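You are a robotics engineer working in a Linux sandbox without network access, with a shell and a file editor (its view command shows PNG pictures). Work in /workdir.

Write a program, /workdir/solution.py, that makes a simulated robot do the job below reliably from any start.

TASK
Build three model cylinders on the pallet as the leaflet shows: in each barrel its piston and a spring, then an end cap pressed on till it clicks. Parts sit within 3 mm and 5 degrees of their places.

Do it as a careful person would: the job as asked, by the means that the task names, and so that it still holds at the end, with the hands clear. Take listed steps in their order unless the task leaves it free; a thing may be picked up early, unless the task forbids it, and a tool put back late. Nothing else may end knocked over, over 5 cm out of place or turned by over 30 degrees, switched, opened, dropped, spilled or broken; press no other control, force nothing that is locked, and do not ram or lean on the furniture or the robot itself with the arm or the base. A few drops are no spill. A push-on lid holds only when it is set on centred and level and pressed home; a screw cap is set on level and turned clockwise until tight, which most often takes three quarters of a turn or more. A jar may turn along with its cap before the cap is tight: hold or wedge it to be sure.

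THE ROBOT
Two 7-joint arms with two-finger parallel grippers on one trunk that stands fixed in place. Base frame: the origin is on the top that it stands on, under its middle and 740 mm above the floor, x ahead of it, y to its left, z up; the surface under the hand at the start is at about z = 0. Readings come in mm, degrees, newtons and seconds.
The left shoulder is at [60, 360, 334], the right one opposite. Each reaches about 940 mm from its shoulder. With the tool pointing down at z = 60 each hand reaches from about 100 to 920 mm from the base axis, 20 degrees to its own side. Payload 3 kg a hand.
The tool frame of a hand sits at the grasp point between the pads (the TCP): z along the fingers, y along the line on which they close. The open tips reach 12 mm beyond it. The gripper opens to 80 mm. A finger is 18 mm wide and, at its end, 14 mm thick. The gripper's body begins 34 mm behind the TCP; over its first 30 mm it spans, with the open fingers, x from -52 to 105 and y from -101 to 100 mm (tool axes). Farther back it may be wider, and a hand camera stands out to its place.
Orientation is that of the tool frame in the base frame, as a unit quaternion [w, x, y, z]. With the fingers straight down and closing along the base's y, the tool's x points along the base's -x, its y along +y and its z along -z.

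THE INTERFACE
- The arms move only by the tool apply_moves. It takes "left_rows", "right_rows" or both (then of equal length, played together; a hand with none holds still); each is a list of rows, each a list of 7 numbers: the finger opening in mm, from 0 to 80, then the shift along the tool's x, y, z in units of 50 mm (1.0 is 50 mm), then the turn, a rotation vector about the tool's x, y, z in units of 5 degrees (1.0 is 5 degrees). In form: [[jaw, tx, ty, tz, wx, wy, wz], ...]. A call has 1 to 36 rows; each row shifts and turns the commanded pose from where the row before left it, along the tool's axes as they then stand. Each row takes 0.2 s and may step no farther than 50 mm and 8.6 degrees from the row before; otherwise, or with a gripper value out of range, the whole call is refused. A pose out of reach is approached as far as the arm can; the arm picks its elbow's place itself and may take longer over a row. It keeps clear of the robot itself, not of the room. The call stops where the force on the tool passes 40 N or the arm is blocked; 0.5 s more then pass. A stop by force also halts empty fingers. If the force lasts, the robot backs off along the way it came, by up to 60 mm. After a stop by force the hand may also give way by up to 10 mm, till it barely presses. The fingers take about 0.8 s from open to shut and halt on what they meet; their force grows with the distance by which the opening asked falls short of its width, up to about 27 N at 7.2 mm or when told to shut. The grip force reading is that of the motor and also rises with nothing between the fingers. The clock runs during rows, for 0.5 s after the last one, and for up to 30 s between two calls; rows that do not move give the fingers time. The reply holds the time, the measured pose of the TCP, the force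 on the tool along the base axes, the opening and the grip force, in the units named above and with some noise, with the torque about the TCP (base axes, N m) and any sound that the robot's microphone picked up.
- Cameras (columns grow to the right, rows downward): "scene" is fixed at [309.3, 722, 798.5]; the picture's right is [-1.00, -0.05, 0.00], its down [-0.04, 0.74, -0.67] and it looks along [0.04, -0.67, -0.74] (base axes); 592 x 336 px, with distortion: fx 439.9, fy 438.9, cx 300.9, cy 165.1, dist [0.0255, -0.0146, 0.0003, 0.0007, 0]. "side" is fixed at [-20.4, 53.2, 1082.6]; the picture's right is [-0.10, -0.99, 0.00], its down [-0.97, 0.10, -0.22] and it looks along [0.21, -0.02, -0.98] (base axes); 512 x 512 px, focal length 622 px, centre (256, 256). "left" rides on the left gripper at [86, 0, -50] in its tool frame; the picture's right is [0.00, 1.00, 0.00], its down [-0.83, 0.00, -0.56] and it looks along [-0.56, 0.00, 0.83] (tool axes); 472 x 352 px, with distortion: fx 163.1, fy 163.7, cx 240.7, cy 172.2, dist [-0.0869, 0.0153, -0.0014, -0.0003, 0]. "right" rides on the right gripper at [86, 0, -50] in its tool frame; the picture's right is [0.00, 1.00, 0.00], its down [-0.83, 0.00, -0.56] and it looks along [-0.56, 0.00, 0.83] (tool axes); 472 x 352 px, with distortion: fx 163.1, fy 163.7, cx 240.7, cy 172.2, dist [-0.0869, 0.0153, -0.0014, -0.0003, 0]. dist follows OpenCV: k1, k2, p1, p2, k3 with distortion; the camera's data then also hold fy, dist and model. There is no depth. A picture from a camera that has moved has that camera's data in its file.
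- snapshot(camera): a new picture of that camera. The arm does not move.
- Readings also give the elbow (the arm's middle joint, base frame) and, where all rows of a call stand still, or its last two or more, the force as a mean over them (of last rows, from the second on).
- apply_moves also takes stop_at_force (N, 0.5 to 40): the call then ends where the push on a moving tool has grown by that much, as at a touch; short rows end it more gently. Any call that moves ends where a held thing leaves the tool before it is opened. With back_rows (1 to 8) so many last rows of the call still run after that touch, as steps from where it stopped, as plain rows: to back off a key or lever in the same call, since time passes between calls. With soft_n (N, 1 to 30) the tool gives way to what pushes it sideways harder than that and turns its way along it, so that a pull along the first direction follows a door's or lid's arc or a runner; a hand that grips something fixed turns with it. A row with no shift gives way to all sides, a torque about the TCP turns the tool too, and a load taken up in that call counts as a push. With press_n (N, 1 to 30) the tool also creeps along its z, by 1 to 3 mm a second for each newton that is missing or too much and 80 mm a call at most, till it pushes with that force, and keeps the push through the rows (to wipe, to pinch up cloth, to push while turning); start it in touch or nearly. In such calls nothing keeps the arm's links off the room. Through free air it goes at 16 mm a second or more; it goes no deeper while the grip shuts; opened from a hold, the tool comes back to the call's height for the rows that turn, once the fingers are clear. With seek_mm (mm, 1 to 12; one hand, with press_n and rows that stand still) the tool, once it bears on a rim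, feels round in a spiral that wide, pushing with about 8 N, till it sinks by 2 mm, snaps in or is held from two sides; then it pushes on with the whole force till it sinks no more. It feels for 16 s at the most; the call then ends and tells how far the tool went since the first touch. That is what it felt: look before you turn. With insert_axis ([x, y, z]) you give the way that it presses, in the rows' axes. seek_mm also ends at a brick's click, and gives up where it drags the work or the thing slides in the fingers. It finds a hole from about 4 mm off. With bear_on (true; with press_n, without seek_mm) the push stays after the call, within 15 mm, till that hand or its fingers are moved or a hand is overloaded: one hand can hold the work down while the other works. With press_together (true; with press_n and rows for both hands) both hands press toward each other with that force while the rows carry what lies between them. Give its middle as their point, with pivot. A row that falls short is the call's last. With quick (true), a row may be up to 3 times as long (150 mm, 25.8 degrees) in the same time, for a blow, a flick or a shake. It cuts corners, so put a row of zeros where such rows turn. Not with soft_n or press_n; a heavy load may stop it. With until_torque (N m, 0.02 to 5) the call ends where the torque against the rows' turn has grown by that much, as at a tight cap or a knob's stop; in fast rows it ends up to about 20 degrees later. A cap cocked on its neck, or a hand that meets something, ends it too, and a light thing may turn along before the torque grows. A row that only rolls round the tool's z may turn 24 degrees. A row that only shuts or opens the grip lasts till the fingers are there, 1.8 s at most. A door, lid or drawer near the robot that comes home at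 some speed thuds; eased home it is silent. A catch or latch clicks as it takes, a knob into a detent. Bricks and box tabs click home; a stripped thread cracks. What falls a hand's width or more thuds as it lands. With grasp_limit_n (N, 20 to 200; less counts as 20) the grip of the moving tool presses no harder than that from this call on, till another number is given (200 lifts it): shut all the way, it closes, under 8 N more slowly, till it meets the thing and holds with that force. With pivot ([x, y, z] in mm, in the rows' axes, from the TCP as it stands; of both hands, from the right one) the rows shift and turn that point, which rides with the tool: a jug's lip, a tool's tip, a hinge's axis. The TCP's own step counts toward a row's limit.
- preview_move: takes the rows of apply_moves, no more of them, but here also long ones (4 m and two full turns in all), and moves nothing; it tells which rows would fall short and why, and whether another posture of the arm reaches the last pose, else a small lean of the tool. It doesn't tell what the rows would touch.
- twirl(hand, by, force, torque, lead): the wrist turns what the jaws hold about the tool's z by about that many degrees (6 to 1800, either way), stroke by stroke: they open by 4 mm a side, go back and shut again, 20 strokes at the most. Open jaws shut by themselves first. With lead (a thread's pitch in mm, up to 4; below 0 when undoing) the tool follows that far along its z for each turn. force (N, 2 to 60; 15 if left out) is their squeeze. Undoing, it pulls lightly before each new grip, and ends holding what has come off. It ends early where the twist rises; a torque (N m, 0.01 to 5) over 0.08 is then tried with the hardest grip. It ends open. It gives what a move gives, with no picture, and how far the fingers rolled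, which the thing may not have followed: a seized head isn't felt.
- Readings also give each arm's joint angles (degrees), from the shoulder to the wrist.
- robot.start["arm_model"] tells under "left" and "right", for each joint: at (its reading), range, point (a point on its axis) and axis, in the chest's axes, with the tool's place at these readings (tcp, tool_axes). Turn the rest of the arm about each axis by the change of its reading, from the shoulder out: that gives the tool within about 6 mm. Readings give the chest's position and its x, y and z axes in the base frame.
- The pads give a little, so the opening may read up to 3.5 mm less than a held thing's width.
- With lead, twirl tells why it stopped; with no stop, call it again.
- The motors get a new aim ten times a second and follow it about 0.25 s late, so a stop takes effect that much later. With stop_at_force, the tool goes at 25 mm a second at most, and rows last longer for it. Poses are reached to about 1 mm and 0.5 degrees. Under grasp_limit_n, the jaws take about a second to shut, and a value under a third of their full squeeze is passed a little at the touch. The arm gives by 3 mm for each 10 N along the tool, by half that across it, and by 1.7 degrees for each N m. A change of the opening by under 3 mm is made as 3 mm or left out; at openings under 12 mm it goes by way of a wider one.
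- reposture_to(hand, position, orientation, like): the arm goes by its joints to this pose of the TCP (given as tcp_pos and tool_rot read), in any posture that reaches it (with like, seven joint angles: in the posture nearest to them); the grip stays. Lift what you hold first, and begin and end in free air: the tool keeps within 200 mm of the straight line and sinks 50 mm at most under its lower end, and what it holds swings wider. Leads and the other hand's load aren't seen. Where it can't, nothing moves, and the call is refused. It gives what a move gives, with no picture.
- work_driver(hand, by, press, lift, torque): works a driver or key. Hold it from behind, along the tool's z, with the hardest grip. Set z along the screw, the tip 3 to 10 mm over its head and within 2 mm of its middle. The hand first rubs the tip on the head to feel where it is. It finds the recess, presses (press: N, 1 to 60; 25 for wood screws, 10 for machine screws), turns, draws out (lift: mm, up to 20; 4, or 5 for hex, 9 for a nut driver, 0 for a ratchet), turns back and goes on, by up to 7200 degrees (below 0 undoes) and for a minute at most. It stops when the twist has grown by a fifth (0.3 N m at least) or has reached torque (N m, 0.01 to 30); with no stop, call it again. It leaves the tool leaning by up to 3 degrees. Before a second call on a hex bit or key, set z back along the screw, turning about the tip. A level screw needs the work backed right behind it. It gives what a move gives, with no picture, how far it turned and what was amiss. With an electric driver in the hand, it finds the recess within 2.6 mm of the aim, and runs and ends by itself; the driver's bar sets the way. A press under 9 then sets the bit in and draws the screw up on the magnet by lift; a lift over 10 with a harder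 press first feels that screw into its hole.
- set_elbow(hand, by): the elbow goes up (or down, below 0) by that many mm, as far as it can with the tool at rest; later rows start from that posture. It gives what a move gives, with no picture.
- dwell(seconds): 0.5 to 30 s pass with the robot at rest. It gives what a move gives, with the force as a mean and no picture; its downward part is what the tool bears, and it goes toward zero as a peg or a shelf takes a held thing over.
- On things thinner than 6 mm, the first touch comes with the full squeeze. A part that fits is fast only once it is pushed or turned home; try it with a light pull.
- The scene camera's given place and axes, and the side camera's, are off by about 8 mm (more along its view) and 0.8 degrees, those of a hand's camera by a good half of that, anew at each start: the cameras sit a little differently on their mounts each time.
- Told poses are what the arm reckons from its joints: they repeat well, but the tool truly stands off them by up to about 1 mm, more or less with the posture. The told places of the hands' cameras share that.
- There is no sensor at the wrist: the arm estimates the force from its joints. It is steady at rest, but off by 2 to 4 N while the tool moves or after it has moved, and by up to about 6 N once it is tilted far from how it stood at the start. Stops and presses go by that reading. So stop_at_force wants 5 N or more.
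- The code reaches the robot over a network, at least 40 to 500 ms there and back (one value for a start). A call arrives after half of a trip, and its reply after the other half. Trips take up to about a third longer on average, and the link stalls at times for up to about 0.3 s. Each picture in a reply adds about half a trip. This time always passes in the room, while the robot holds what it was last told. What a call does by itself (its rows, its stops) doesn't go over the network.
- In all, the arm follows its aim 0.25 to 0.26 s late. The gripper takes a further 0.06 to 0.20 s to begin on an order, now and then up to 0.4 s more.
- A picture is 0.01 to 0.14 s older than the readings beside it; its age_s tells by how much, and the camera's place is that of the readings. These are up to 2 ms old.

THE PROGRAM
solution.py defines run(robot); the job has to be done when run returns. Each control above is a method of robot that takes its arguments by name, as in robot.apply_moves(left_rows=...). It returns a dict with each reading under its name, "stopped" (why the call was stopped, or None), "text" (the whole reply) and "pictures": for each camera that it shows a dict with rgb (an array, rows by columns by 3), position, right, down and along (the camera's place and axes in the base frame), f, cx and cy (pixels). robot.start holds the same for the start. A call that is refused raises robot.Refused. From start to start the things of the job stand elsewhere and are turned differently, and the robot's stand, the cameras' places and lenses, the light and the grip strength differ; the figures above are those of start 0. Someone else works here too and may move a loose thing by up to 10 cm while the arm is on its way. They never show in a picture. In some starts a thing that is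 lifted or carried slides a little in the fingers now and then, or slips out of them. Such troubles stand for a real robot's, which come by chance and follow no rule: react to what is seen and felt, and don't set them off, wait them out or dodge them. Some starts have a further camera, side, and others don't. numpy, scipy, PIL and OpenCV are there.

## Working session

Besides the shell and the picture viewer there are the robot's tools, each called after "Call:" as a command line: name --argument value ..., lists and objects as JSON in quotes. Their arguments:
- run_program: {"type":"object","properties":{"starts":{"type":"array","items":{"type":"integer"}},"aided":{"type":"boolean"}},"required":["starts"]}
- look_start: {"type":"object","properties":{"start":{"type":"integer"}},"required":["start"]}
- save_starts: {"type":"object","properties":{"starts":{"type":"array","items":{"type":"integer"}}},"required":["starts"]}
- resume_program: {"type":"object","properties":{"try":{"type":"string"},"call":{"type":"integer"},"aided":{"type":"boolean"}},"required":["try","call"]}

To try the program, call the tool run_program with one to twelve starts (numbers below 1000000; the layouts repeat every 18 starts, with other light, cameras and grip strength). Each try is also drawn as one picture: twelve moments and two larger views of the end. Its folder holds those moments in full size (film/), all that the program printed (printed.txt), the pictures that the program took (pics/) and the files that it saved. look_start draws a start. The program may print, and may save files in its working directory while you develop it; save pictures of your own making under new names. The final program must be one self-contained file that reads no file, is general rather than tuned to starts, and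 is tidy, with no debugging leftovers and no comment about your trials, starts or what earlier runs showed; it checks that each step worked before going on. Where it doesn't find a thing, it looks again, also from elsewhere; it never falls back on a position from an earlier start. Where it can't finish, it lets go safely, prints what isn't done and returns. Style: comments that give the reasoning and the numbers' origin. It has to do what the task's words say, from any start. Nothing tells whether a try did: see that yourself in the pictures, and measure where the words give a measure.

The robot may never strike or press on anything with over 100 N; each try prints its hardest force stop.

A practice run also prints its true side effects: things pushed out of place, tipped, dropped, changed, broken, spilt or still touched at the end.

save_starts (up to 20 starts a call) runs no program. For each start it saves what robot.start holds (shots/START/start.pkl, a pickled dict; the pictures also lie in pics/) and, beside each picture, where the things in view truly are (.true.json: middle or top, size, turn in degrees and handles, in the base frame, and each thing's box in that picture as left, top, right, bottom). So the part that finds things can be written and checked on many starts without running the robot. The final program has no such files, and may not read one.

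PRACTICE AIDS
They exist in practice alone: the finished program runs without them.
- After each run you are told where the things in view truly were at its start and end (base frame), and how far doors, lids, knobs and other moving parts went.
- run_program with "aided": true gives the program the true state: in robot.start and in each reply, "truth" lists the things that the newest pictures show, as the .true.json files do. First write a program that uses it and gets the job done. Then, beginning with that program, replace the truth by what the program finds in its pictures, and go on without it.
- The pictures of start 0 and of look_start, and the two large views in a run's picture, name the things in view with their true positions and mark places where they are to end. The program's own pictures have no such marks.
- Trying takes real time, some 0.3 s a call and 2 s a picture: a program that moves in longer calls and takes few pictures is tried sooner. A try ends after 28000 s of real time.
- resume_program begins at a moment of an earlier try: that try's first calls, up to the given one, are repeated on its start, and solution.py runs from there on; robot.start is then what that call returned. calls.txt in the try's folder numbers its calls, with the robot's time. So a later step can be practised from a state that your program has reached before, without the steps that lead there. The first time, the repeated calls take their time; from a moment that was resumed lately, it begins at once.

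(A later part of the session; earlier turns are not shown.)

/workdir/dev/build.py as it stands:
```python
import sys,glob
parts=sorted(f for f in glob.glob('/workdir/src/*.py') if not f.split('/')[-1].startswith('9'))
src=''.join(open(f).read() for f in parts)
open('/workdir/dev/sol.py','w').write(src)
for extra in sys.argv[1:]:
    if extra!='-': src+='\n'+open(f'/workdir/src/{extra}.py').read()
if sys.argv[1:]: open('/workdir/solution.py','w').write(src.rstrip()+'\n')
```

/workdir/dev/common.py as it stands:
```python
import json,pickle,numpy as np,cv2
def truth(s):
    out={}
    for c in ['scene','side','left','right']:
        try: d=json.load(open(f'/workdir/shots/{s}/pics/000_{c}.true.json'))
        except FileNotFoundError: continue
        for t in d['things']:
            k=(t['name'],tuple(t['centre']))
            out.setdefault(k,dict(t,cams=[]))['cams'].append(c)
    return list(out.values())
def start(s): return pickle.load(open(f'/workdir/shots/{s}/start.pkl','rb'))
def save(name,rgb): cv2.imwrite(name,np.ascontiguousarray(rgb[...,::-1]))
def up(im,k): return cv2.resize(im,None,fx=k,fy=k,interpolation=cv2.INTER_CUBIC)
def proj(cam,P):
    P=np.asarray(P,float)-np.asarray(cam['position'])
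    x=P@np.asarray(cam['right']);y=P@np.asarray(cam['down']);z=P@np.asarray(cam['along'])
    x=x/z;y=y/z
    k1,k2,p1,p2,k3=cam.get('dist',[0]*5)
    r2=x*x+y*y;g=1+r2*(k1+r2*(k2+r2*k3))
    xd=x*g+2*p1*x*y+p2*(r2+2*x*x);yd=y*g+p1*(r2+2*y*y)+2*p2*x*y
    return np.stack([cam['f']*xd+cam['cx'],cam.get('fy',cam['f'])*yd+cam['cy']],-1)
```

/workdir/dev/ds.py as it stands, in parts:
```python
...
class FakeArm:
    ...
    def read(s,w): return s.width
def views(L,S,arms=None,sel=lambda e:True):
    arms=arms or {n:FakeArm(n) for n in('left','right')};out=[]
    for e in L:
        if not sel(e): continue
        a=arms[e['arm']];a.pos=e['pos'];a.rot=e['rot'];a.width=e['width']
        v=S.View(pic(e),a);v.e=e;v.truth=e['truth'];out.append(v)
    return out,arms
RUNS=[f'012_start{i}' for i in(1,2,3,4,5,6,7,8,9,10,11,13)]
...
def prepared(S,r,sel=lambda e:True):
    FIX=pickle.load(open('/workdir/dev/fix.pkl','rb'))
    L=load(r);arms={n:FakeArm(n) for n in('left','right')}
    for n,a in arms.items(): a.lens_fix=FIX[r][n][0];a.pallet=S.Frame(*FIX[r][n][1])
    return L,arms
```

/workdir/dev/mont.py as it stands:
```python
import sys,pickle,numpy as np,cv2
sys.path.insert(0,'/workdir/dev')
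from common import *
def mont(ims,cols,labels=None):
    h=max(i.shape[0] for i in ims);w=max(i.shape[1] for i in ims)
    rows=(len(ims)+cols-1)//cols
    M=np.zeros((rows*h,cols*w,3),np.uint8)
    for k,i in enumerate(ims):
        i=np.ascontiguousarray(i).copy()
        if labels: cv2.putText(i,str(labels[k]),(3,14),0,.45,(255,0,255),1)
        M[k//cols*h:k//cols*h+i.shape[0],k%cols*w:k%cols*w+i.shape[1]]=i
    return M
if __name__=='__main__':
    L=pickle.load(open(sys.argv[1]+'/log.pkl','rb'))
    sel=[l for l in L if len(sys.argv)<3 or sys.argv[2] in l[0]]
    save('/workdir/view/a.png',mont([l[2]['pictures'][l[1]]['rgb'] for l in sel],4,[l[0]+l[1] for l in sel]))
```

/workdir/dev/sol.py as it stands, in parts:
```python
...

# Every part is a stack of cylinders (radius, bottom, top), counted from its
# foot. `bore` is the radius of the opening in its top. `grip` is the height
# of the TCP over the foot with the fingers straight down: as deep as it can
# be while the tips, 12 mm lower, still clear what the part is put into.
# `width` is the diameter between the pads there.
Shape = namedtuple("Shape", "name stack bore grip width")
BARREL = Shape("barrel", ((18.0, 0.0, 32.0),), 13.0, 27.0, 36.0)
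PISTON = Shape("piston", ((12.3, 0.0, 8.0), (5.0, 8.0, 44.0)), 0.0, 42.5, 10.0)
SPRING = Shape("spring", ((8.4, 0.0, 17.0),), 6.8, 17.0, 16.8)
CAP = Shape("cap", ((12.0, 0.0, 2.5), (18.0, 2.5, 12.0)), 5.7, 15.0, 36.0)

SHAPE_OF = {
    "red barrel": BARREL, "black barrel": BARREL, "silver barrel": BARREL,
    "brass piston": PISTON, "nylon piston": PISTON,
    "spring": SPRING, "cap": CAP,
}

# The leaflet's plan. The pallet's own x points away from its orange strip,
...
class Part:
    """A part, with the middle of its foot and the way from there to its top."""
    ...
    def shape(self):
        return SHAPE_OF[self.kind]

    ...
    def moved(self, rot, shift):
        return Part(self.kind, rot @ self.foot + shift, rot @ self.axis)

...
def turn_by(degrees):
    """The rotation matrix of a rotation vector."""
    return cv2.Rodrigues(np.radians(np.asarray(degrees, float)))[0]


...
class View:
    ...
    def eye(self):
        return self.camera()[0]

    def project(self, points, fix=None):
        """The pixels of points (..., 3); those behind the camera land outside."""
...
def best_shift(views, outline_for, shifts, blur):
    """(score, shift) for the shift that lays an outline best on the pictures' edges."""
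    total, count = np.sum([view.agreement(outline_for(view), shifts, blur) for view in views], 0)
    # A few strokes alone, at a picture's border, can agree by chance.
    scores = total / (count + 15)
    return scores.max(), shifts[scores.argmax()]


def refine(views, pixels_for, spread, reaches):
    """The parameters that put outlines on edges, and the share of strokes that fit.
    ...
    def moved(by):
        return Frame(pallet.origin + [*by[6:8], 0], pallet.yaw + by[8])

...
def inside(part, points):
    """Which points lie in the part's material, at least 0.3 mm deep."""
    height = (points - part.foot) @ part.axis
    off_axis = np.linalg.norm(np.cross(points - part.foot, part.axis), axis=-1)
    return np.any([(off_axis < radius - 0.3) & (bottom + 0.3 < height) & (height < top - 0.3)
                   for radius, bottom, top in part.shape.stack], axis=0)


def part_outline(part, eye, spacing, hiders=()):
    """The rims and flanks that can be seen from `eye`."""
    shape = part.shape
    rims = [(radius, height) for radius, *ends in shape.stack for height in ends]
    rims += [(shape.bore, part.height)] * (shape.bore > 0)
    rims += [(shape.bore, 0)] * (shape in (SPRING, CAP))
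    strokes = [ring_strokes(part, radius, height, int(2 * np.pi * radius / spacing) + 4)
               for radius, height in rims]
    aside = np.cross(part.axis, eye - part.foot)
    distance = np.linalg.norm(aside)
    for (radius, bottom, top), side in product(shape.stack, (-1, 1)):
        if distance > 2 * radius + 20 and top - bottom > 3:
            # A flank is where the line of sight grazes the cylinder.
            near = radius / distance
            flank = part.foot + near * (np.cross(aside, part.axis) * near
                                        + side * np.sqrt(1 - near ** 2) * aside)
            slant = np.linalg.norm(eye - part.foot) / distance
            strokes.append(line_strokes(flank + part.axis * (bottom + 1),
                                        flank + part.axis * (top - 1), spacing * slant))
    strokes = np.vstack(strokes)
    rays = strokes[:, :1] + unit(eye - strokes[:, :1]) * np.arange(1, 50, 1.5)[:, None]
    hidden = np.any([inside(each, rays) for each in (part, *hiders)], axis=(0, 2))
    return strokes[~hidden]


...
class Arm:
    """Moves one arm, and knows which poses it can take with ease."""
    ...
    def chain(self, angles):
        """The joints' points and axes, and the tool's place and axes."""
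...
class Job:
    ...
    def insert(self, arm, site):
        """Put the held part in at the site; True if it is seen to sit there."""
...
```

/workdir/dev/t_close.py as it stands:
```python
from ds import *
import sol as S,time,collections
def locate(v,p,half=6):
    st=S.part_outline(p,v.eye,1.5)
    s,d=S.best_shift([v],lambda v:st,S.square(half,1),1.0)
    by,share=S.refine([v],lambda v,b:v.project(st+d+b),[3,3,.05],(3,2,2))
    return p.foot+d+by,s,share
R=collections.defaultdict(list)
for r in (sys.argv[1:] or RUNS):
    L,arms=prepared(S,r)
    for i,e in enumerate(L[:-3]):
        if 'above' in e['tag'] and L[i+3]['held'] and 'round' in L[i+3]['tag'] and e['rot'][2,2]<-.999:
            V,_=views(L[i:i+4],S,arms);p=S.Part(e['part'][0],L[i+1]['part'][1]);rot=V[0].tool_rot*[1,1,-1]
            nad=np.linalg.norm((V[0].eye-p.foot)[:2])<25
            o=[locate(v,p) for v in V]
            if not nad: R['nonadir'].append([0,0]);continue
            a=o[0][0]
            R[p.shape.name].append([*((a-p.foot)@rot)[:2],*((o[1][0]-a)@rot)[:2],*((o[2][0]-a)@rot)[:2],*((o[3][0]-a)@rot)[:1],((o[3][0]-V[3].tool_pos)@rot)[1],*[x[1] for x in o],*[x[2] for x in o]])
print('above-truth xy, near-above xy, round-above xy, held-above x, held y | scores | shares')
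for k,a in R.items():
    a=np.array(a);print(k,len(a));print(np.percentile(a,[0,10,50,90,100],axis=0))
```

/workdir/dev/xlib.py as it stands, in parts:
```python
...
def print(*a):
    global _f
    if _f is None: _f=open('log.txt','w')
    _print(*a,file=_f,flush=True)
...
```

```bash
cd /workdir && dev/L 012_start5 189 232 230; echo; dev/L 012_start9 291 303 230; echo; dev/L 012_start13 109 120 200; dev/L 012_start13 194 215 230
```

```text
[189] grasp brass piston [77. 58.  0.] right 50 53 13
[191]  r 23 [85.2 67.7 74.2] F [-0.5 0.6 2.8] w 23.9 q [61 34 16 115 13 79 20] t 242.9  
[193]  r 2 [117.3 105.9 86.8] F [1.1 0.6 0.7] w 23.9 q [60 39 15 104 11 86 21] t 244.0  
[194]  r 2 [99.4 85.0 66.6] F [-1.2 1.0 2.2] w 23.9 q [60 38 16 110 12 80 20] t 244.9  
[196]  r 12 [80.9 64.2 45.4] F [0.3 2.5 -0.1] w 23.9 q [62 37 15 115 14 75 19] t 248.0  
[198]  r 1 [80.9 64.2 45.2] F [0.4 2.6 0.0] w 8.7 q [62 37 15 115 14 75 19] t 249.1  
[200]   preview right: row 6 7 (row 6: the arm would meet the robot's body; short by 69.0 mm and 0.0 degrees; no clear posture reaches the last
[202]  r 12 [179.9 153.1 58.5] F [1.0 0.8 1.1] w 8.7 q [61 53 14 82 1 96 15] t 254.3  
[203]  r 8 [180.4 152.9 45.0] F [0.4 0.6 1.8] w 8.7 q [61 54 14 81 1 96 15] t 256.7 STOP 8: touch
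[204]  r 1 [180.4 152.9 45.0] F [0.2 0.3 1.7] w 19.8 q [61 54 14 81 1 96 15] t 257.6  
[205]  r 4 [190.3 170.2 59.6] F [0.8 0.1 1.7] w 19.8 q [62 56 13 75 0 100 15] t 258.6  
[206]   preview right: row 1 (row 1: the arm would meet the robot's body; short by 111.0 mm and 0.0 degrees; another posture of the arm reaches 
[207]   preview right: row 1 2 3 4 5 6 7 8 9 (row 1: the arm would meet the robot's body; short by 137.0 mm and 0.0 degrees; another pos
[208]   preview right: row 1 2 (row 1: the arm would meet the robot's body; short by 30.0 mm and 31.0 degrees; another posture of the arm reach
[209]   preview right: row 1 (row 1: the arm would meet the robot's body; short by 111.0 mm and 0.0 degrees; another posture of the arm reaches 
[210]   preview right: row 1 2 3 4 5 6 7 8 9 (row 1: the arm would meet the robot's body; short by 137.0 mm and 0.0 degrees; another pos
[211]   preview right: row 1 (row 1: the arm would meet the robot's body; short by 111.0 mm and 0.0 degrees; another posture of the arm reaches 
[212]   preview right: row 1 (row 1: the arm would meet the robot's body; short by 111.0 mm and 0.0 degrees; another posture of the arm reaches 
[213]   preview right: row 1 2 3 4 5 6 7 8 9 (row 1: the arm would meet the robot's body; short by 137.0 mm and 0.0 degrees; another pos
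[214]   preview right: row 1 2 (row 1: the arm would meet the robot's body; short by 30.0 mm and 31.0 degrees; another posture of the arm reach
[215]   preview right: row 1 (row 1: the arm would meet the robot's body; short by 111.0 mm and 0.0 degrees; another posture of the arm reaches 
[216]   preview right: row 1 2 3 4 5 6 7 8 9 (row 1: the arm would meet the robot's body; short by 137.0 mm and 0.0 degrees; another pos
[217]   preview right: row 1 (row 1: the arm would meet the robot's body; short by 111.0 mm and 0.0 degrees; another posture of the arm reaches 
[218]   preview right: row 1 2 3 (row 1: the arm would meet the robot's body; short by 28.0 mm and 27.0 degrees; another posture of the arm re
[219]   preview right: row 1 (row 1: the arm would meet the robot's body; short by 111.0 mm and 0.0 degrees; another posture of the arm reaches 
[220]   preview right: row 1 (row 1: the arm would meet the robot's body; short by 111.0 mm and 0.0 degrees; another posture of the arm reaches 
[221]   preview right: row 1 (row 1: the arm would meet the robot's body; short by 111.0 mm and 0.0 degrees; another posture of the arm reaches 
[222] grasp spring [282. 252.   0.] right 50 0 1
[223]   preview right: row 1 (row 1: the arm would meet the robot's body; short by 111.0 mm and 0.0 degrees; another posture of the arm reaches 
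[224]   preview right: row 1 (row 1: the arm would meet the robot's body; short by 111.0 mm and 0.0 degrees; another posture of the arm reaches 
[225]   preview right: row 1 (row 1: the arm would meet the robot's body; short by 111.0 mm and 0.0 degrees; another posture of the arm reaches 
[226]   preview right: row 1 (row 1: the arm would meet the robot's body; short by 111.0 mm and 0.0 degrees; another posture of the arm reaches 
[227]  r 13 [190.2 170.1 59.5] F [1.1 0.1 1.7] w 30.8 q [62 56 13 75 0 100 15] t 264.1  
[229] grasp spring [282. 252.   0.] right 50 0 1
[230]   preview right: row 1 (row 1: the arm would meet the robot's body; short by 111.0 mm and 0.0 degrees; another posture of the arm reaches 
[231]   preview right: row 1 (row 1: the arm would meet the robot's body; short by 111.0 mm and 0.0 degrees; another posture of the arm reaches 
[232]   preview right: row 1 (row 1: the arm would meet the robot's body; short by 111.0 mm and 0.0 degrees; another posture of the arm reaches 

[291] grasp spring [188.  49.   0.] right 160 15 13
[293]  r 12 [292.6 -410.3 719.1] F [-0.8 1.4 -1.8] w 31.3 q [-7 -56 -1 113 -2 93 2] t 410.7  
[294]  l 9 [440.8 361.5 369.1] F [-0.3 1.2 -0.7] w 30.4 q [11 -31 -10 143 -6 67 5] t 413.2  
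[295]  l 12 [290.0 410.4 721.1] F [2.1 -1.2 -1.5] w 30.4 q [5 -57 -4 112 -10 95 10] t 416.3  
[296]  r 8 [440.4 -359.7 371.7] F [0.0 0.3 -3.0] w 31.3 q [-2 -31 1 143 1 67 0] t 419.2  
[297] grasp spring [188.  49.   0.] right 160 15 13
[299]  r 12 [291.4 -410.5 719.7] F [-1.8 -0.5 -0.3] w 31.3 q [-8 -56 -1 113 -2 93 2] t 426.2  
[300]  l 9 [442.1 360.8 369.2] F [1.0 -2.1 1.3] w 30.4 q [12 -31 -10 143 -6 67 5] t 428.7  
[301]  l 12 [289.2 410.9 720.6] F [1.3 1.8 2.1] w 30.4 q [5 -57 -4 113 -10 94 10] t 431.8  
[302]  r 8 [439.0 -359.4 370.3] F [-1.4 0.4 -1.2] w 31.3 q [-2 -31 2 144 1 67 -1] t 434.8  
[303] grasp spring [188.  49.   0.] right 160 15 13

[109] grasp silver barrel [ 352. -450.    0.] right -10 8 13
[111]  r 11 [429.6 -464.6 75.0] F [0.5 -0.1 -0.2] w 50.2 q [0 9 -14 153 3 25 -8] t 139.2  
[113]  r 2 [361.6 -451.6 97.1] F [1.1 -2.6 -2.2] w 50.2 q [0 -4 -16 166 -5 25 -2] t 140.3  
[114]  r 3 [355.4 -451.1 53.3] F [1.0 -0.1 -2.0] w 50.2 q [0 6 -15 165 2 16 -8] t 141.4  
[115] EVENT moved silver barrel [ 352. -450.    0.] [434.0 -444.0 16.0] tcp [ 355.4 -451.1   53.3]
[116] grasp silver barrel [ 434. -444.    0.] right -10 0 1
[118]  r 9 [519.6 -458.6 76.0] F [1.1 -0.8 0.0] w 50.2 q [1 17 -12 142 10 20 -9] t 144.6  
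[119] EVENT moved silver barrel [ 434. -444.    0.] [449.0 -443.0 16.0] tcp [ 519.6 -458.6   76. ]
[120] grasp silver barrel [ 449. -443.    0.] right -10 0 1
[194] grasp brass piston [119. -36.   0.] right 20 48 13
[196]  r 13 [138.2 -29.0 75.9] F [3.5 -0.7 0.7] w 23.9 q [40 19 20 142 27 60 20] t 234.7  
[198]  r 2 [173.9 -16.0 91.9] F [1.7 -0.7 -1.0] w 23.9 q [39 19 19 137 24 65 20] t 235.7  
[199]  r 2 [147.4 -25.3 66.3] F [1.6 0.0 0.5] w 23.9 q [40 21 20 140 26 60 20] t 236.7  
[201]  r 11 [124.3 -34.6 44.9] F [1.4 0.4 0.4] w 23.9 q [41 23 21 143 28 55 19] t 239.5  
[203]  r 1 [124.4 -34.5 45.0] F [1.6 0.3 0.6] w 8.7 q [41 23 21 143 27 55 19] t 240.6  
[206]  r 16 [161.3 73.7 58.4] F [0.6 -1.2 -1.2] w 8.7 q [28 58 54 106 -36 94 26] t 246.3  
[207]  r 8 [160.9 74.7 45.1] F [0.1 -1.6 -0.4] w 8.7 q [28 60 54 105 -38 93 27] t 248.8 STOP 8: touch
[208]  r 1 [160.9 74.7 45.1] F [0.3 -1.8 -0.8] w 19.8 q [28 60 54 105 -38 93 27] t 249.8  
[209]  r 4 [168.8 118.3 84.9] F [-1.1 -1.5 -0.1] w 19.8 q [33 59 54 95 -35 100 24] t 251.2  
[210]  r 29 [178.5 177.1 210.6] F [-0.6 -1.9 -0.4] w 23.9 q [34 70 76 74 -44 125 30] t 253.9  
[211]  l 9 [439.5 359.0 369.1] F [1.2 0.7 0.7] w 20.1 q [4 -31 -4 143 -2 67 2] t 256.3  
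[212]   preview left: row 3 4 5 6 7 (row 3: the arm would meet the other arm; short by 39.0 mm and 2.0 degrees; no clear posture reaches the
[213]  l 12 [289.5 410.2 719.8] F [1.1 1.0 -2.1] w 23.9 q [1 -57 -3 113 -8 93 8] t 259.4  
[214]  r 28 [179.2 177.0 211.8] F [-0.4 -1.7 -0.9] w 23.9 q [34 70 75 73 -44 125 30] t 260.3  
[215]  l 9 [438.2 359.4 369.2] F [0.7 1.1 0.6] w 23.9 q [7 -31 -6 144 -3 68 3] t 262.7  
```

```bash
cd /workdir && cat dev/post.py; python3 - <<'EOF'
import sys;sys.path.insert(0,'dev')
from ds import *
import sol as S
class R: start=start(5)
a=S.Arm(R,'right')
for q in ([62,56,13,75,0,100,15],[61,54,14,81,1,96,15],[34,70,76,74,-44,125,30],[33,59,54,95,-35,100,24]):
    P,A,pos,rot=a.chain(np.array(q,float));print(q,pos);print(P.round(0).tolist())
print(a.model['range'])
EOF
grep -n "row 1: the arm would meet" runs/012_start5/calls.txt | head -2; sed -n 205,208p runs/012_start5/calls.txt | cut -c1-400
```

```text
from v0 import *
d=start(1)['pictures']['side'];d2=start(7)['pictures']['side'];d3=start(0)['pictures']['side'];d4=start(3)['pictures']['scene']
def plane(cam,o,a,b,ra,rb,k):
    u,w=np.meshgrid(np.arange(*ra,1/k),np.arange(rb[1],rb[0],-1/k))
    uv=proj(cam,np.array(o)+u[...,None]*np.array(a)+w[...,None]*np.array(b)).astype(np.float32)
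    im=cv2.remap(cam['rgb'],uv[...,0],uv[...,1],cv2.INTER_CUBIC);im=(255*(im/255.)**.6).astype(np.uint8)
    for s in range(-500,500,20):
        for t in range(-500,500,20): cv2.circle(im,(int((s-ra[0])*k),int((rb[1]-t)*k)),2 if s%100==0 and t%100==0 else 1,(255,0,0),-1)
    return im
ims=[plane(start(s)['pictures']['side'],[0,0,0],[1,0,0],[0,0,1],(-100,140),(-20,300),2) for s in(7,11)]
ims.append(plane(d3,[0,0,85],[0,-1,0],[1,0,0],(-120,120),(-160,160),2))
ims.append(plane(start(8)['pictures']['side'],[0,360,0],[1,0,0],[0,0,1],(-80,160),(-20,300),2))
save('../view/a.png',np.hstack(ims))
[62, 56, 13, 75, 0, 100, 15] [206.18 172.42  65.44]
[[60.0, -360.0, 334.0], [60.0, -360.0, 334.0], [183.0, -129.0, 511.0], [188.0, -80.0, 444.0], [277.0, 256.0, 262.0], [277.0, 256.0, 262.0], [244.0, 240.0, 128.0]]
[61, 54, 14, 81, 1, 96, 15] [192.32 159.28  55.09]
[[60.0, -360.0, 334.0], [60.0, -360.0, 334.0], [184.0, -137.0, 520.0], [189.0, -86.0, 455.0], [269.0, 240.0, 251.0], [269.0, 240.0, 251.0], [233.0, 226.0, 118.0]]
[34, 70, 76, 74, -44, 125, 30] [181.82 178.03 212.44]
[[60.0, -360.0, 334.0], [60.0, -360.0, 334.0], [306.0, -194.0, 442.0], [267.0, -124.0, 423.0], [247.0, 268.0, 408.0], [247.0, 268.0, 408.0], [196.0, 250.0, 280.0]]
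[33, 59, 54, 95, -35, 100, 24] [179.89 118.82  84.85]
[[60.0, -360.0, 334.0], [60.0, -360.0, 334.0], [287.0, -213.0, 497.0], [272.0, -143.0, 455.0], [234.0, 208.0, 284.0], [234.0, 208.0, 284.0], [194.0, 191.0, 152.0]]
[[-164.  164.]
 [ -99.   99.]
 [-164.  164.]
 [   6.  174.]
 [-164.  164.]
 [ -33.  179.]
 [-209.  119.]]
205 258.6 s apply_moves
206 259.1 s preview_move
207 259.2 s preview_move
208 259.3 s preview_move
```

View /workdir/runs/012_start5/film.png

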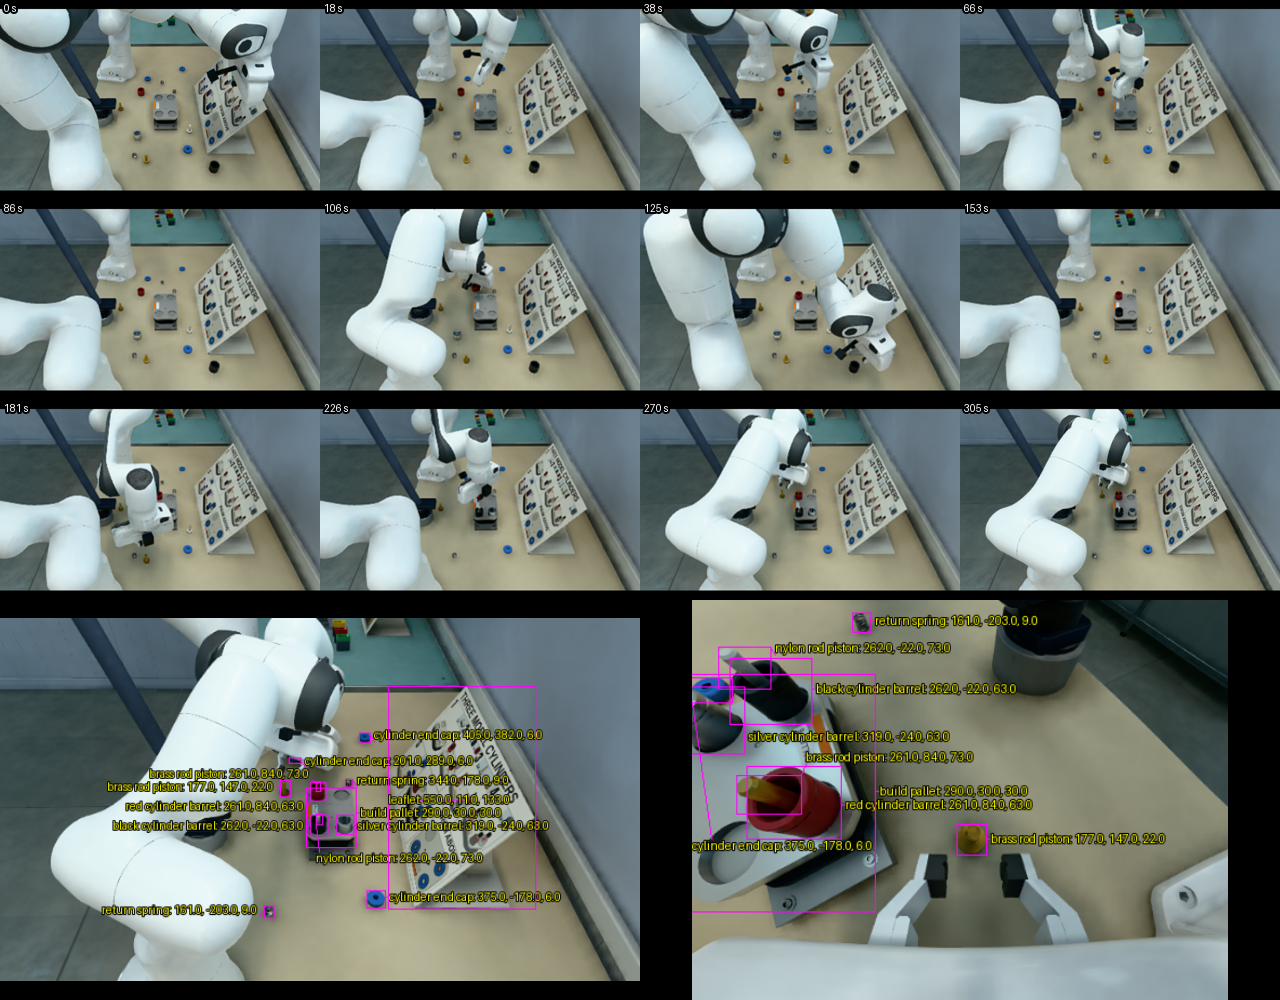

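```bash
cd /workdir && python3 - <<'EOF'
p='/workdir/src/00_head.py';s=open(p).read()
a=s.index("# Every part is a stack");b=s.index("SHAPE_OF = {")
s=s[:a]+'''# Every part is a stack of cylinders (radius, bottom, top), counted from its
# foot. `rims` are the circles (radius, height) that show as edges, which
# chamfers and the piston's seal move a little. `bore` is the radius of the
# opening in its top. `grip` is the height of the TCP over the foot with the
# fingers straight down: as deep as it can be while the tips, 12 mm lower,
# still clear what the part is put into. `width` is the diameter there.
Shape = namedtuple("Shape", "name stack rims bore grip width")
BARREL = Shape("barrel", ((18.0, 0.0, 32.0),),
               ((17.7, 0.4), (17.9, 31.8), (13.5, 32.2)), 13.0, 27.0, 36.0)
PISTON = Shape("piston", ((12.3, 0.0, 8.0), (5.0, 8.0, 44.0)),
               ((12.4, 3.0), (12.2, 7.7), (4.9, 8.1), (5.0, 42.8)), 0.0, 42.5, 10.0)
SPRING = Shape("spring", ((8.4, 0.0, 17.0),),
               ((8.3, 1.2), (8.3, 16.4), (6.9, 16.9)), 6.8, 17.0, 16.8)
CAP = Shape("cap", ((12.0, 0.0, 2.5), (18.0, 2.5, 12.0)),
            ((12.0, 0.0), (17.9, 3.0), (18.1, 10.9), (5.4, 12.6)), 5.7, 15.0, 36.0)

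'''+s[b:]
open(p,'w').write(s)
p='/workdir/src/20_vision.py';s=open(p).read()
s=s.replace("""    rims = [(radius, height) for radius, *ends in shape.stack for height in ends]
    rims += [(shape.bore, part.height)] * (shape.bore > 0)
    rims += [(shape.bore, 0)] * (shape in (SPRING, CAP))
""","").replace("for radius, height in rims]","for radius, height in shape.rims]").replace("np.arange(1, 50, 1.5)","np.arange(2.5, 50, 1.5)")
s=s.replace("at least 0.3 mm deep","at least 0.6 mm deep").replace("(off_axis < radius - 0.3) & (bottom + 0.3 < height) & (height < top - 0.3)","(off_axis < radius - 0.6) & (bottom + 0.6 < height) & (height < top - 0.6)")
open(p,'w').write(s)
EOF
python3 dev/build.py; cd dev; python3 t_close.py
cat > t_held.py <<'EOF'
from ds import *
import sol as S,time,collections
def fit(v,held,spread):
    st=(S.part_outline(held.moved(v.tool_rot,v.tool_pos),v.eye,1.5)-v.tool_pos)@v.tool_rot
    def px(v,b): return v.project(((st-held.middle)@S.turn_by([0,b[3],0]).T+held.middle+b[:3])@v.tool_rot.T+v.tool_pos)
    s=S.best_shift([v],lambda v:st@v.tool_rot.T+v.tool_pos,np.zeros((1,3)),1.)[0]
    by,share=S.refine([v],px,spread,(3,2,2));return by,share,s
R=collections.defaultdict(list)
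for r in (sys.argv[1:] or RUNS):
    if r.endswith('t6'): continue
    L,arms=prepared(S,r);ref=None
    for i,e in enumerate(L):
        if not e['held'] or e['rot'][2,2]>-.999: continue
        v=views([e],S,arms)[0][0]
        if 'round' in e['tag']:
            held=S.Part(*e['held']);b=fit(v,held,[1,1,1,.1])[0];held=held.moved(np.eye(3),b[:3]);ref=[fit(v,held,sp)[0] for sp in([3,1,3,4],[.01,1,3,.01])]
        else:
            b,sh,s=fit(v,held,[3,1,3,4]);b2=fit(v,held,[.01,1,3,.01])[0]
            R[held.shape.name+e['tag'][-3:].replace('816','a').replace('825','b')].append([*(b-ref[0]),*(b2-ref[1])[1:3],sh,s])
for k,a in sorted(R.items()):
    a=np.array(a);print(k,len(a));print(np.percentile(a,[0,10,50,90,100],axis=0))
EOF
python3 t_held.py
```

```text
above-truth xy, near-above xy, round-above xy, held-above x, held y | scores | shares
barrel 30
[[-1.24 -1.58 -0.75 -0.51 -1.22 -0.42 -1.07 -0.72  0.75  0.54  0.54  0.5   0.57  0.48  0.45  0.39]
 [-0.85 -0.87 -0.48 -0.3  -0.83 -0.25 -0.77 -0.49  0.88  0.73  0.74  0.71  0.71  0.65  0.66  0.61]
 [-0.12 -0.26 -0.13  0.11 -0.36  0.11 -0.31 -0.06  1.16  0.97  0.93  0.85  0.87  0.74  0.75  0.73]
 [ 0.41  0.56  0.3   0.4   0.04  0.4   0.15  0.51  1.31  1.14  1.07  1.    0.99  0.84  0.81  0.82]
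 [ 0.58  0.79  0.63  0.85  0.22  0.55  0.42  0.63  1.44  1.17  1.14  1.05  1.    0.91  0.83  0.88]]
nonadir 28
[[0. 0.]
 [0. 0.]
 [0. 0.]
 [0. 0.]
 [0. 0.]]
piston 35
[[-1.17 -1.81 -0.53 -0.51 -0.65 -0.63 -0.81 -0.73  0.83  0.66  0.64  0.57  0.77  0.72  0.72  0.62]
 [-0.76 -0.63 -0.31 -0.25 -0.53 -0.27 -0.58 -0.54  0.91  0.72  0.7   0.63  0.88  0.79  0.74  0.67]
 [-0.3  -0.06  0.09 -0.   -0.11  0.02 -0.2  -0.13  1.02  0.84  0.81  0.71  0.93  0.9   0.87  0.82]
 [ 0.38  0.46  0.4   0.24  0.32  0.29  0.32  0.53  1.16  0.91  0.9   0.79  0.99  0.95  0.91  0.89]
 [ 0.61  0.84  0.6   0.52  0.74  0.7   0.58  0.87  1.22  0.92  0.96  0.84  1.    0.96  0.92  0.91]]
spring 19
[[-2.14 -1.15 -0.93 -1.24 -1.75 -1.39 -1.55 -0.88  0.55  0.55  0.38  0.28  0.5   0.6   0.59  0.49]
 [-1.49 -1.06 -0.86 -0.68 -1.09 -0.88 -1.2  -0.58  0.63  0.57  0.47  0.33  0.51  0.66  0.64  0.58]
 [-0.23 -0.29 -0.14  0.05 -0.4  -0.12 -0.65  0.11  0.72  0.64  0.55  0.46  0.7   0.72  0.74  0.67]
 [ 0.15  0.91  0.58  0.52  0.29  0.32  0.44  0.55  0.87  0.73  0.65  0.59  0.85  0.76  0.76  0.72]
 [ 0.44  1.28  1.27  0.88  0.87  0.72  0.81  1.25  0.92  0.8   0.74  0.61  0.91  0.81  0.8   0.77]]
cap 13
[[-0.9  -2.13 -0.68 -0.42 -0.77 -0.32 -0.98 -0.75  1.12  1.03  0.97  0.97  0.89  0.83  0.71  0.7 ]
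 [-0.79 -0.96 -0.56 -0.3  -0.53 -0.31 -0.86 -0.54  1.14  1.04  1.01  0.99  0.89  0.85  0.78  0.71]
 [-0.14 -0.05  0.03 -0.01 -0.05 -0.09 -0.28 -0.33  1.24  1.13  1.08  1.03  0.97  0.9   0.85  0.86]
 [ 0.62  0.67  0.37  0.46  0.32  0.37  0.18  0.12  1.26  1.18  1.11  1.12  1.    0.95  0.89  0.97]
 [ 0.86  0.83  0.4   0.61  0.39  0.52  0.36  0.53  1.31  1.19  1.12  1.13  1.    0.95  0.98  0.98]]
barrela 34
[[-1.21 -0.81 -0.34 -1.1  -0.8  -0.54  0.67  0.7 ]
 [-0.66 -0.38 -0.24 -0.58 -0.37 -0.36  0.72  0.75]
 [-0.1  -0.11  0.15  0.09 -0.12  0.03  0.8   0.94]
 [ 0.16  0.32  0.55  0.52  0.31  0.48  0.89  1.08]
 [ 0.45  0.71  0.78  1.73  0.7   0.63  0.96  1.15]]
barrelb 34
[[-0.59 -1.15 -0.81 -0.61 -1.17 -0.69  0.62  0.63]
 [-0.36 -0.34 -0.53 -0.28 -0.32 -0.49  0.66  0.72]
 [ 0.19 -0.05  0.08  0.11 -0.04  0.1   0.77  0.82]
 [ 0.76  0.42  0.35  0.65  0.42  0.63  0.85  1.  ]
 [ 0.87  0.85  0.82  2.    0.82  0.88  0.89  1.04]]
capa 22
[[-1.26 -0.98 -0.93 -0.39 -0.95 -1.74  0.74  0.35]
 [-1.08 -0.52 -0.43 -0.21 -0.48 -0.98  0.77  0.62]
 [-0.62 -0.03  0.31  0.15 -0.   -0.11  0.83  0.85]
 [ 0.1   0.67  0.78  0.38  0.67  0.44  0.88  0.96]
 [ 0.41  1.24  0.96  0.54  1.23  0.87  0.92  1.03]]
capb 22
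[[-1.21 -0.47 -0.98 -0.4  -0.45 -1.7   0.78  0.37]
 [-0.91 -0.35 -0.86 -0.32 -0.35 -1.46  0.79  0.49]
 [-0.19 -0.03  0.12  0.05 -0.03 -0.03  0.86  0.82]
 [ 0.3   0.49  0.64  0.43  0.49  0.55  0.91  0.9 ]
 [ 0.44  0.75  0.74  0.78  0.74  0.62  0.92  0.95]]
pistona 28
[[-2.43 -0.75 -0.98 -1.13 -0.73 -1.02  0.72  0.55]
 [-1.41 -0.54 -0.8  -0.7  -0.54 -0.73  0.76  0.62]
 [ 0.06 -0.05 -0.09  0.13 -0.03 -0.07  0.83  0.74]
 [ 0.98  0.21  0.82  1.09  0.21  0.4   0.91  0.86]
 [ 1.37  0.4   1.15  1.62  0.4   0.45  0.93  0.96]]
pistonb 28
[[-2.6  -0.62 -2.56 -1.98 -0.61 -0.69  0.62  0.3 ]
 [-1.19 -0.28 -1.87 -0.66 -0.26 -0.52  0.68  0.46]
 [-0.05 -0.02  0.36  0.34 -0.04  0.1   0.79  0.6 ]
 [ 2.42  0.31  1.38  1.26  0.3   0.79  0.89  0.68]
 [ 3.46  0.44  1.71  3.97  0.39  1.64  0.91  0.71]]
springa 23
[[-1.79 -0.87 -2.75 -3.69 -0.87 -0.61  0.67  0.47]
 [-0.46 -0.79 -2.12 -1.69 -0.77 -0.4   0.71  0.49]
 [ 0.64 -0.12 -0.77  0.94 -0.13  0.    0.76  0.59]
 [ 3.99  0.53  0.39  5.47  0.64  0.58  0.81  0.66]
 [ 4.48  0.84  1.05  6.33  0.8   0.71  0.91  0.67]]
springb 23
[[-1.92 -0.79 -2.1  -2.66 -0.84 -0.84  0.64  0.31]
 [-0.96 -0.6  -1.75 -1.92 -0.7  -0.3   0.72  0.48]
 [ 0.6  -0.06 -0.69  0.96 -0.11 -0.12  0.77  0.55]
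 [ 3.42  0.41  0.57  3.12  0.61  0.27  0.81  0.62]
 [ 3.53  0.67  0.98  6.16  0.78  0.55  0.87  0.67]]
```

```bash
cd /workdir && grep -H "lower cap\|press\|SEATED ('cap" runs/012_start{7,4,8,10,2}/log.txt | sed 's/runs.012_//; s/log.txt//; s/stopped in row.*/touch/' | cut -c1-130; grep -h "lower" runs/012_*/log.txt | awk '{print $3, int($5+0.5)}' | sort | uniq -c | tr '\n' ';'
```

```text
start7/:[383] lower cap short 1.2 touch
start7/:[384] press [262.2  82.   76.3] [-2.6, 3.7, 25.1] True
start7/:[389] SEATED ('cap', array([ 1. , -1. ,  1.5]), 0)
start7/:[408] lower cap short 1.7 touch
start7/:[409] press [261.7 -22.   76.4] [-7.0, -4.8, 26.6] True
start7/:[414] SEATED ('cap', array([1. , 1. , 0.5]), 0)
start7/:[457] lower cap short 1.5 touch
start7/:[458] press [320.1 -22.   76.5] [-1.6, -6.0, 27.0] True
start7/:[463] SEATED ('cap', array([1. , 1. , 0.5]), 0)
start4/:[354] lower cap short 1.2 touch
start4/:[355] press [260.9  81.5  76.2] [-4.2, 3.4, 24.1] True
start4/:[360] SEATED ('cap', array([ 1. , -1. ,  0.5]), 0)
start4/:[399] lower cap short 0.9 touch
start4/:[400] press [262.5 -23.7  76.1] [-3.7, -6.0, 24.9] False
start4/:[408] lower cap short 1.0 touch
start4/:[409] press [261.9 -23.6  76.1] [-2.7, -4.4, 25.4] True
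start4/:[414] SEATED ('cap', array([1. , 1. , 0.5]), 0)
start4/:[451] lower cap short 1.2 touch
start4/:[452] press [321.6 -22.2  74. ] [-3.3, -4.2, 24.5] True
start4/:[457] SEATED ('cap', array([1. , 1. , 0.5]), 0)
start8/:[308] lower cap short 1.5 touch
start8/:[309] press [261.4  80.9  76.2] [-1.7, 6.4, 27.7] True
start8/:[314] SEATED ('cap', array([ 0. , -1. ,  0.5]), 0)
start8/:[334] lower cap short 1.79 touch
start8/:[335] press [262.9 -22.5  77.1] [-2.1, -6.2, 24.3] True
start8/:[340] SEATED ('cap', array([0. , 1. , 0.5]), 0)
start8/:[377] lower cap short 1.6 touch
start8/:[378] press [320.2 -21.8  77.2] [-2.1, -6.7, 24.5] True
start8/:[383] SEATED ('cap', array([0. , 1. , 0.5]), 0)
start10/:[326] lower cap short 1.3 touch
start10/:[327] press [261.2  84.1  76.2] [0.8, -3.6, 24.1] True
start10/:[332] SEATED ('cap', array([1. , 1. , 0.5]), 0)
start10/:[349] lower cap short 1.3 touch
start10/:[350] press [261.3 -22.   75.9] [1.8, -8.0, 24.7] True
start10/:[355] SEATED ('cap', array([1. , 0. , 0.5]), 0)
start10/:[395] lower cap short 1.3 touch
start10/:[396] press [320.4 -24.   74.3] [0.7, 4.4, 23.1] True
start10/:[401] SEATED ('cap', array([ 0. , -1. ,  0.5]), 0)
start2/:[494] lower cap short 1.5 touch
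start2/:[495] press [262.3  85.7  75.5] [-1.7, -5.9, 26.4] False
start2/:[504] lower cap short 1.81 touch
start2/:[505] press [260.9  84.6  77.6] [-0.1, -3.2, 24.6] False
start2/:[512] lower cap short 1.8 touch
start2/:[513] press [262.1  84.5  77.3] [-1.6, -6.3, 25.3] False
start2/:[522] lower cap short 1.71 touch
start2/:[523] press [261.6  84.9  77.6] [-1.1, -6.3, 22.9] False
     31 barrel 0;      5 barrel 1;      1 barrel 5;     14 cap 1;      1 cap 15;     10 cap 2;     27 piston 0;      3 piston 1;      2 piston 16;      1 piston 28;      1 piston 30;      3 piston 31;     12 piston 32;     14 piston 33;      1 piston 34;      2 piston 37;     19 spring 0;      6 spring 1;
```

```bash
cd /workdir && dev/L 012_start2 486 507 170; echo; dev/L 012_start4 396 410 170; echo; dev/L 012_start7 380 389 170; python3 dev/ds.py 012_start2 $(grep -E "^\[(49[0-9]|50[0-9])\].*look" runs/012_start2/log.txt | awk '{print $3}' | paste -sd,) 3 1.3
```

```text
[486]  r 13 [139.4 195.8 86.7] F [0.4 0.0 -1.7] w 35.0 q [23 47 59 120 -58 48 38] t 616.4  
[488]  r 8 [260.2 84.3 118.6] F [-0.7 -0.3 -1.0] w 35.0 q [-3 31 65 136 -48 39 54] t 619.3  
[490]  r 3 [259.9 84.1 116.6] F [-0.1 -0.7 -1.0] w 35.0 q [-3 31 65 136 -48 39 54] t 621.3  
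[491]  r 3 [260.7 83.9 116.5] F [0.0 0.9 0.2] w 35.0 q [-3 31 64 136 -48 39 54] t 622.7  
[492]  r 3 [259.9 83.7 116.5] F [0.8 0.7 0.0] w 35.0 q [-3 32 65 136 -49 39 54] t 624.1  
[493]  r 3 [261.0 83.4 115.8] F [0.7 -0.5 -0.5] w 35.0 q [-3 32 65 136 -49 39 54] t 625.6  
[494]  r 13 [261.3 84.1 93.4] F [-0.9 0.3 1.5] w 35.0 q [0 34 60 135 -52 38 56] t 629.2 STOP 13: touch
[494] lower cap short 1.5 STOP 13: touch
[495]  r 8 [261.6 85.5 90.9] F [-1.7 -5.9 26.4] w 34.8 q [1 34 59 135 -53 37 57] t 631.7  
[495] press [262.3  85.7  75.5] [-1.7 -5.9 26.4] False
[496]  r 4 [261.2 84.4 117.7] F [-0.1 -0.8 -1.6] w 34.8 q [-2 31 64 136 -48 39 53] t 633.3  
[498]  r 3 [322.1 145.1 150.5] F [-0.8 -2.4 -1.1] w 34.8 q [2 37 62 120 -45 50 47] t 635.1  
[499] EVENT slid cap [ 1.4 -0.4 -1.9] tilt 0 [136.0 149.0]
[500]  r 6 [260.9 84.1 115.7] F [0.8 -0.4 1.5] w 34.8 q [-2 31 64 136 -48 39 53] t 637.7  
[502]  r 3 [261.2 85.9 114.9] F [1.1 0.8 0.3] w 34.8 q [-2 31 64 136 -48 39 53] t 639.8  
[503]  r 3 [261.1 84.9 114.8] F [0.8 0.5 -0.2] w 34.8 q [-2 31 64 136 -48 39 53] t 641.2  
[504]  r 14 [260.7 85.4 91.8] F [1.7 0.5 2.6] w 34.8 q [2 33 58 135 -51 37 56] t 644.9 STOP 14: touch
[504] lower cap short 1.81 STOP 14: touch
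[505]  r 8 [261.0 85.7 91.1] F [-0.1 -3.2 24.6] w 34.6 q [2 33 58 135 -51 37 56] t 647.3  
[505] press [260.9  84.6  77.6] [-0.1 -3.2 24.6] False
[506]  r 4 [261.3 84.4 115.7] F [0.6 -0.1 -1.6] w 34.8 q [-2 30 64 136 -46 38 52] t 649.0  

[396]  r 3 [260.6 -25.5 115.7] F [-0.4 -0.9 -1.6] w 34.6 q [34 0 24 158 0 21 29] t 496.9  
[397]  r 4 [260.5 -24.4 116.6] F [-0.6 -0.6 -0.3] w 34.6 q [34 0 24 158 0 21 29] t 498.3  
[398]  r 3 [260.8 -24.7 116.4] F [0.2 -1.7 -0.6] w 34.6 q [34 0 24 158 0 21 29] t 499.5  
[399]  r 14 [261.0 -24.8 92.6] F [-1.0 -0.3 -1.0] w 34.6 q [34 5 23 157 -7 17 34] t 503.1 STOP 14: touch
[399] lower cap short 0.9 STOP 14: touch
[400]  r 8 [262.0 -23.6 91.3] F [-3.7 -6.0 24.9] w 34.6 q [34 6 22 157 -8 17 35] t 505.3  
[400] press [262.5 -23.7  76.1] [-3.7 -6.0 24.9] False
[401]  r 4 [260.8 -24.9 116.6] F [0.2 0.0 -1.8] w 34.6 q [33 0 25 158 0 21 29] t 506.7  
[403]  r 3 [334.6 17.0 151.6] F [-0.7 -0.1 -1.2] w 34.6 q [30 4 22 144 -3 31 26] t 508.7  
[405]  r 6 [260.8 -25.1 117.7] F [0.3 -0.1 -0.3] w 34.6 q [33 0 26 157 0 22 29] t 510.7  
[407]  r 3 [260.7 -24.8 116.0] F [-0.1 0.3 -1.1] w 34.6 q [33 0 26 157 -1 22 29] t 512.0  
[408]  r 14 [260.6 -23.9 92.7] F [-0.1 -0.3 -0.2] w 34.6 q [33 5 24 157 -8 18 35] t 515.6 STOP 14: touch
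[408] lower cap short 1.0 STOP 14: touch
[409]  r 8 [261.5 -23.4 91.3] F [-2.7 -4.4 25.4] w 34.6 q [33 6 24 157 -9 17 35] t 517.8  ['heard: snap']
[409] press [261.9 -23.6  76.1] [-2.7 -4.4 25.4] True
[410]  r 1 [261.6 -23.3 91.5] F [0.8 -0.3 -0.9] w 45.8 q [33 6 24 157 -8 17 35] t 519.8  

[381]  l 6 [260.6 83.5 117.0] F [1.3 1.1 2.6] w 34.7 q [38 -6 17 166 5 19 4] t 585.0  
[383]  l 15 [262.0 82.3 92.1] F [-0.4 1.6 3.1] w 34.7 q [36 0 17 166 0 14 8] t 589.2 STOP 15: touch
[383] lower cap short 1.2 STOP 15: touch
[384]  l 8 [261.9 82.3 90.7] F [-2.6 3.7 25.1] w 34.7 q [36 0 17 166 0 13 8] t 591.5  ['heard: snap']
[384] press [262.2  82.   76.3] [-2.6 3.7 25.1] True
[385]  l 1 [262.2 82.0 92.0] F [-1.1 0.3 1.6] w 45.7 q [36 0 17 166 0 14 8] t 593.7  
[386]  l 4 [261.1 84.0 144.4] F [1.6 0.4 0.6] w 45.7 q [39 -13 17 166 8 25 2] t 595.2  
[388]  l 3 [322.3 21.5 109.0] F [-0.5 1.0 1.7] w 45.7 q [34 6 16 151 -5 23 11] t 596.7  
[389] SEATED ('cap' array([ 1.  -1.   1.5]) 0)
```

View /workdir/view/a.png

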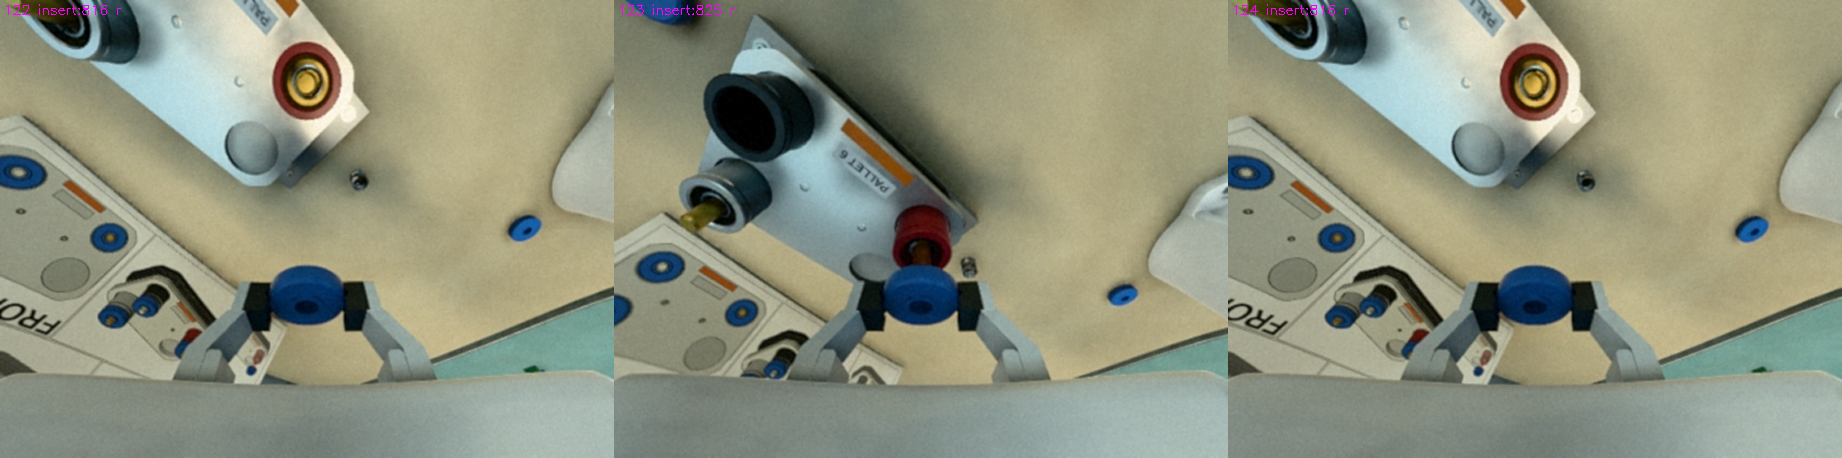

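```bash
cd /workdir && cat > solution.py <<'EOF'
import numpy as np
def run(robot):
    def show(tag, r):
        print(tag, r['right_tcp_pos'], r['right_force'], r['right_grip_width'], 'snap' in r['text'], (r['stopped'] or '')[:40])
    def truth():
        t = robot.snapshot(camera='right')['truth']
        print([(x['name'][-6:], x['centre'], x['tilt'], x['foot_top_z']) for x in t if abs(x['centre'][0]-261)<8 and abs(x['centre'][1]-83)<8])
    truth()
    for n in (15, 20, 25, 30):
        r = robot.apply_moves(right_rows=[[0,0,0,0,0,0,0]]*8, press_n=n); show(n, r); truth()
        if 'snap' in r['text']: return
    r = robot.apply_moves(right_rows=[[46,0,0,0,0,0,0]]); show('open', r); truth()
    r = robot.apply_moves(right_rows=[[46,0,0,-.4,0,0,0]]); r = robot.apply_moves(right_rows=[[15,0,0,0,0,0,0]])
    r = robot.apply_moves(right_rows=[[15,0,0,.04,0,0,0]]*8, stop_at_force=7); show('touch', r); truth()
    for n in (15, 20, 25, 30):
        r = robot.apply_moves(right_rows=[[15,0,0,0,0,0,0]]*8, press_n=n); show(n, r); truth()
        if 'snap' in r['text']: return
EOF
```

```text
(no output)
```

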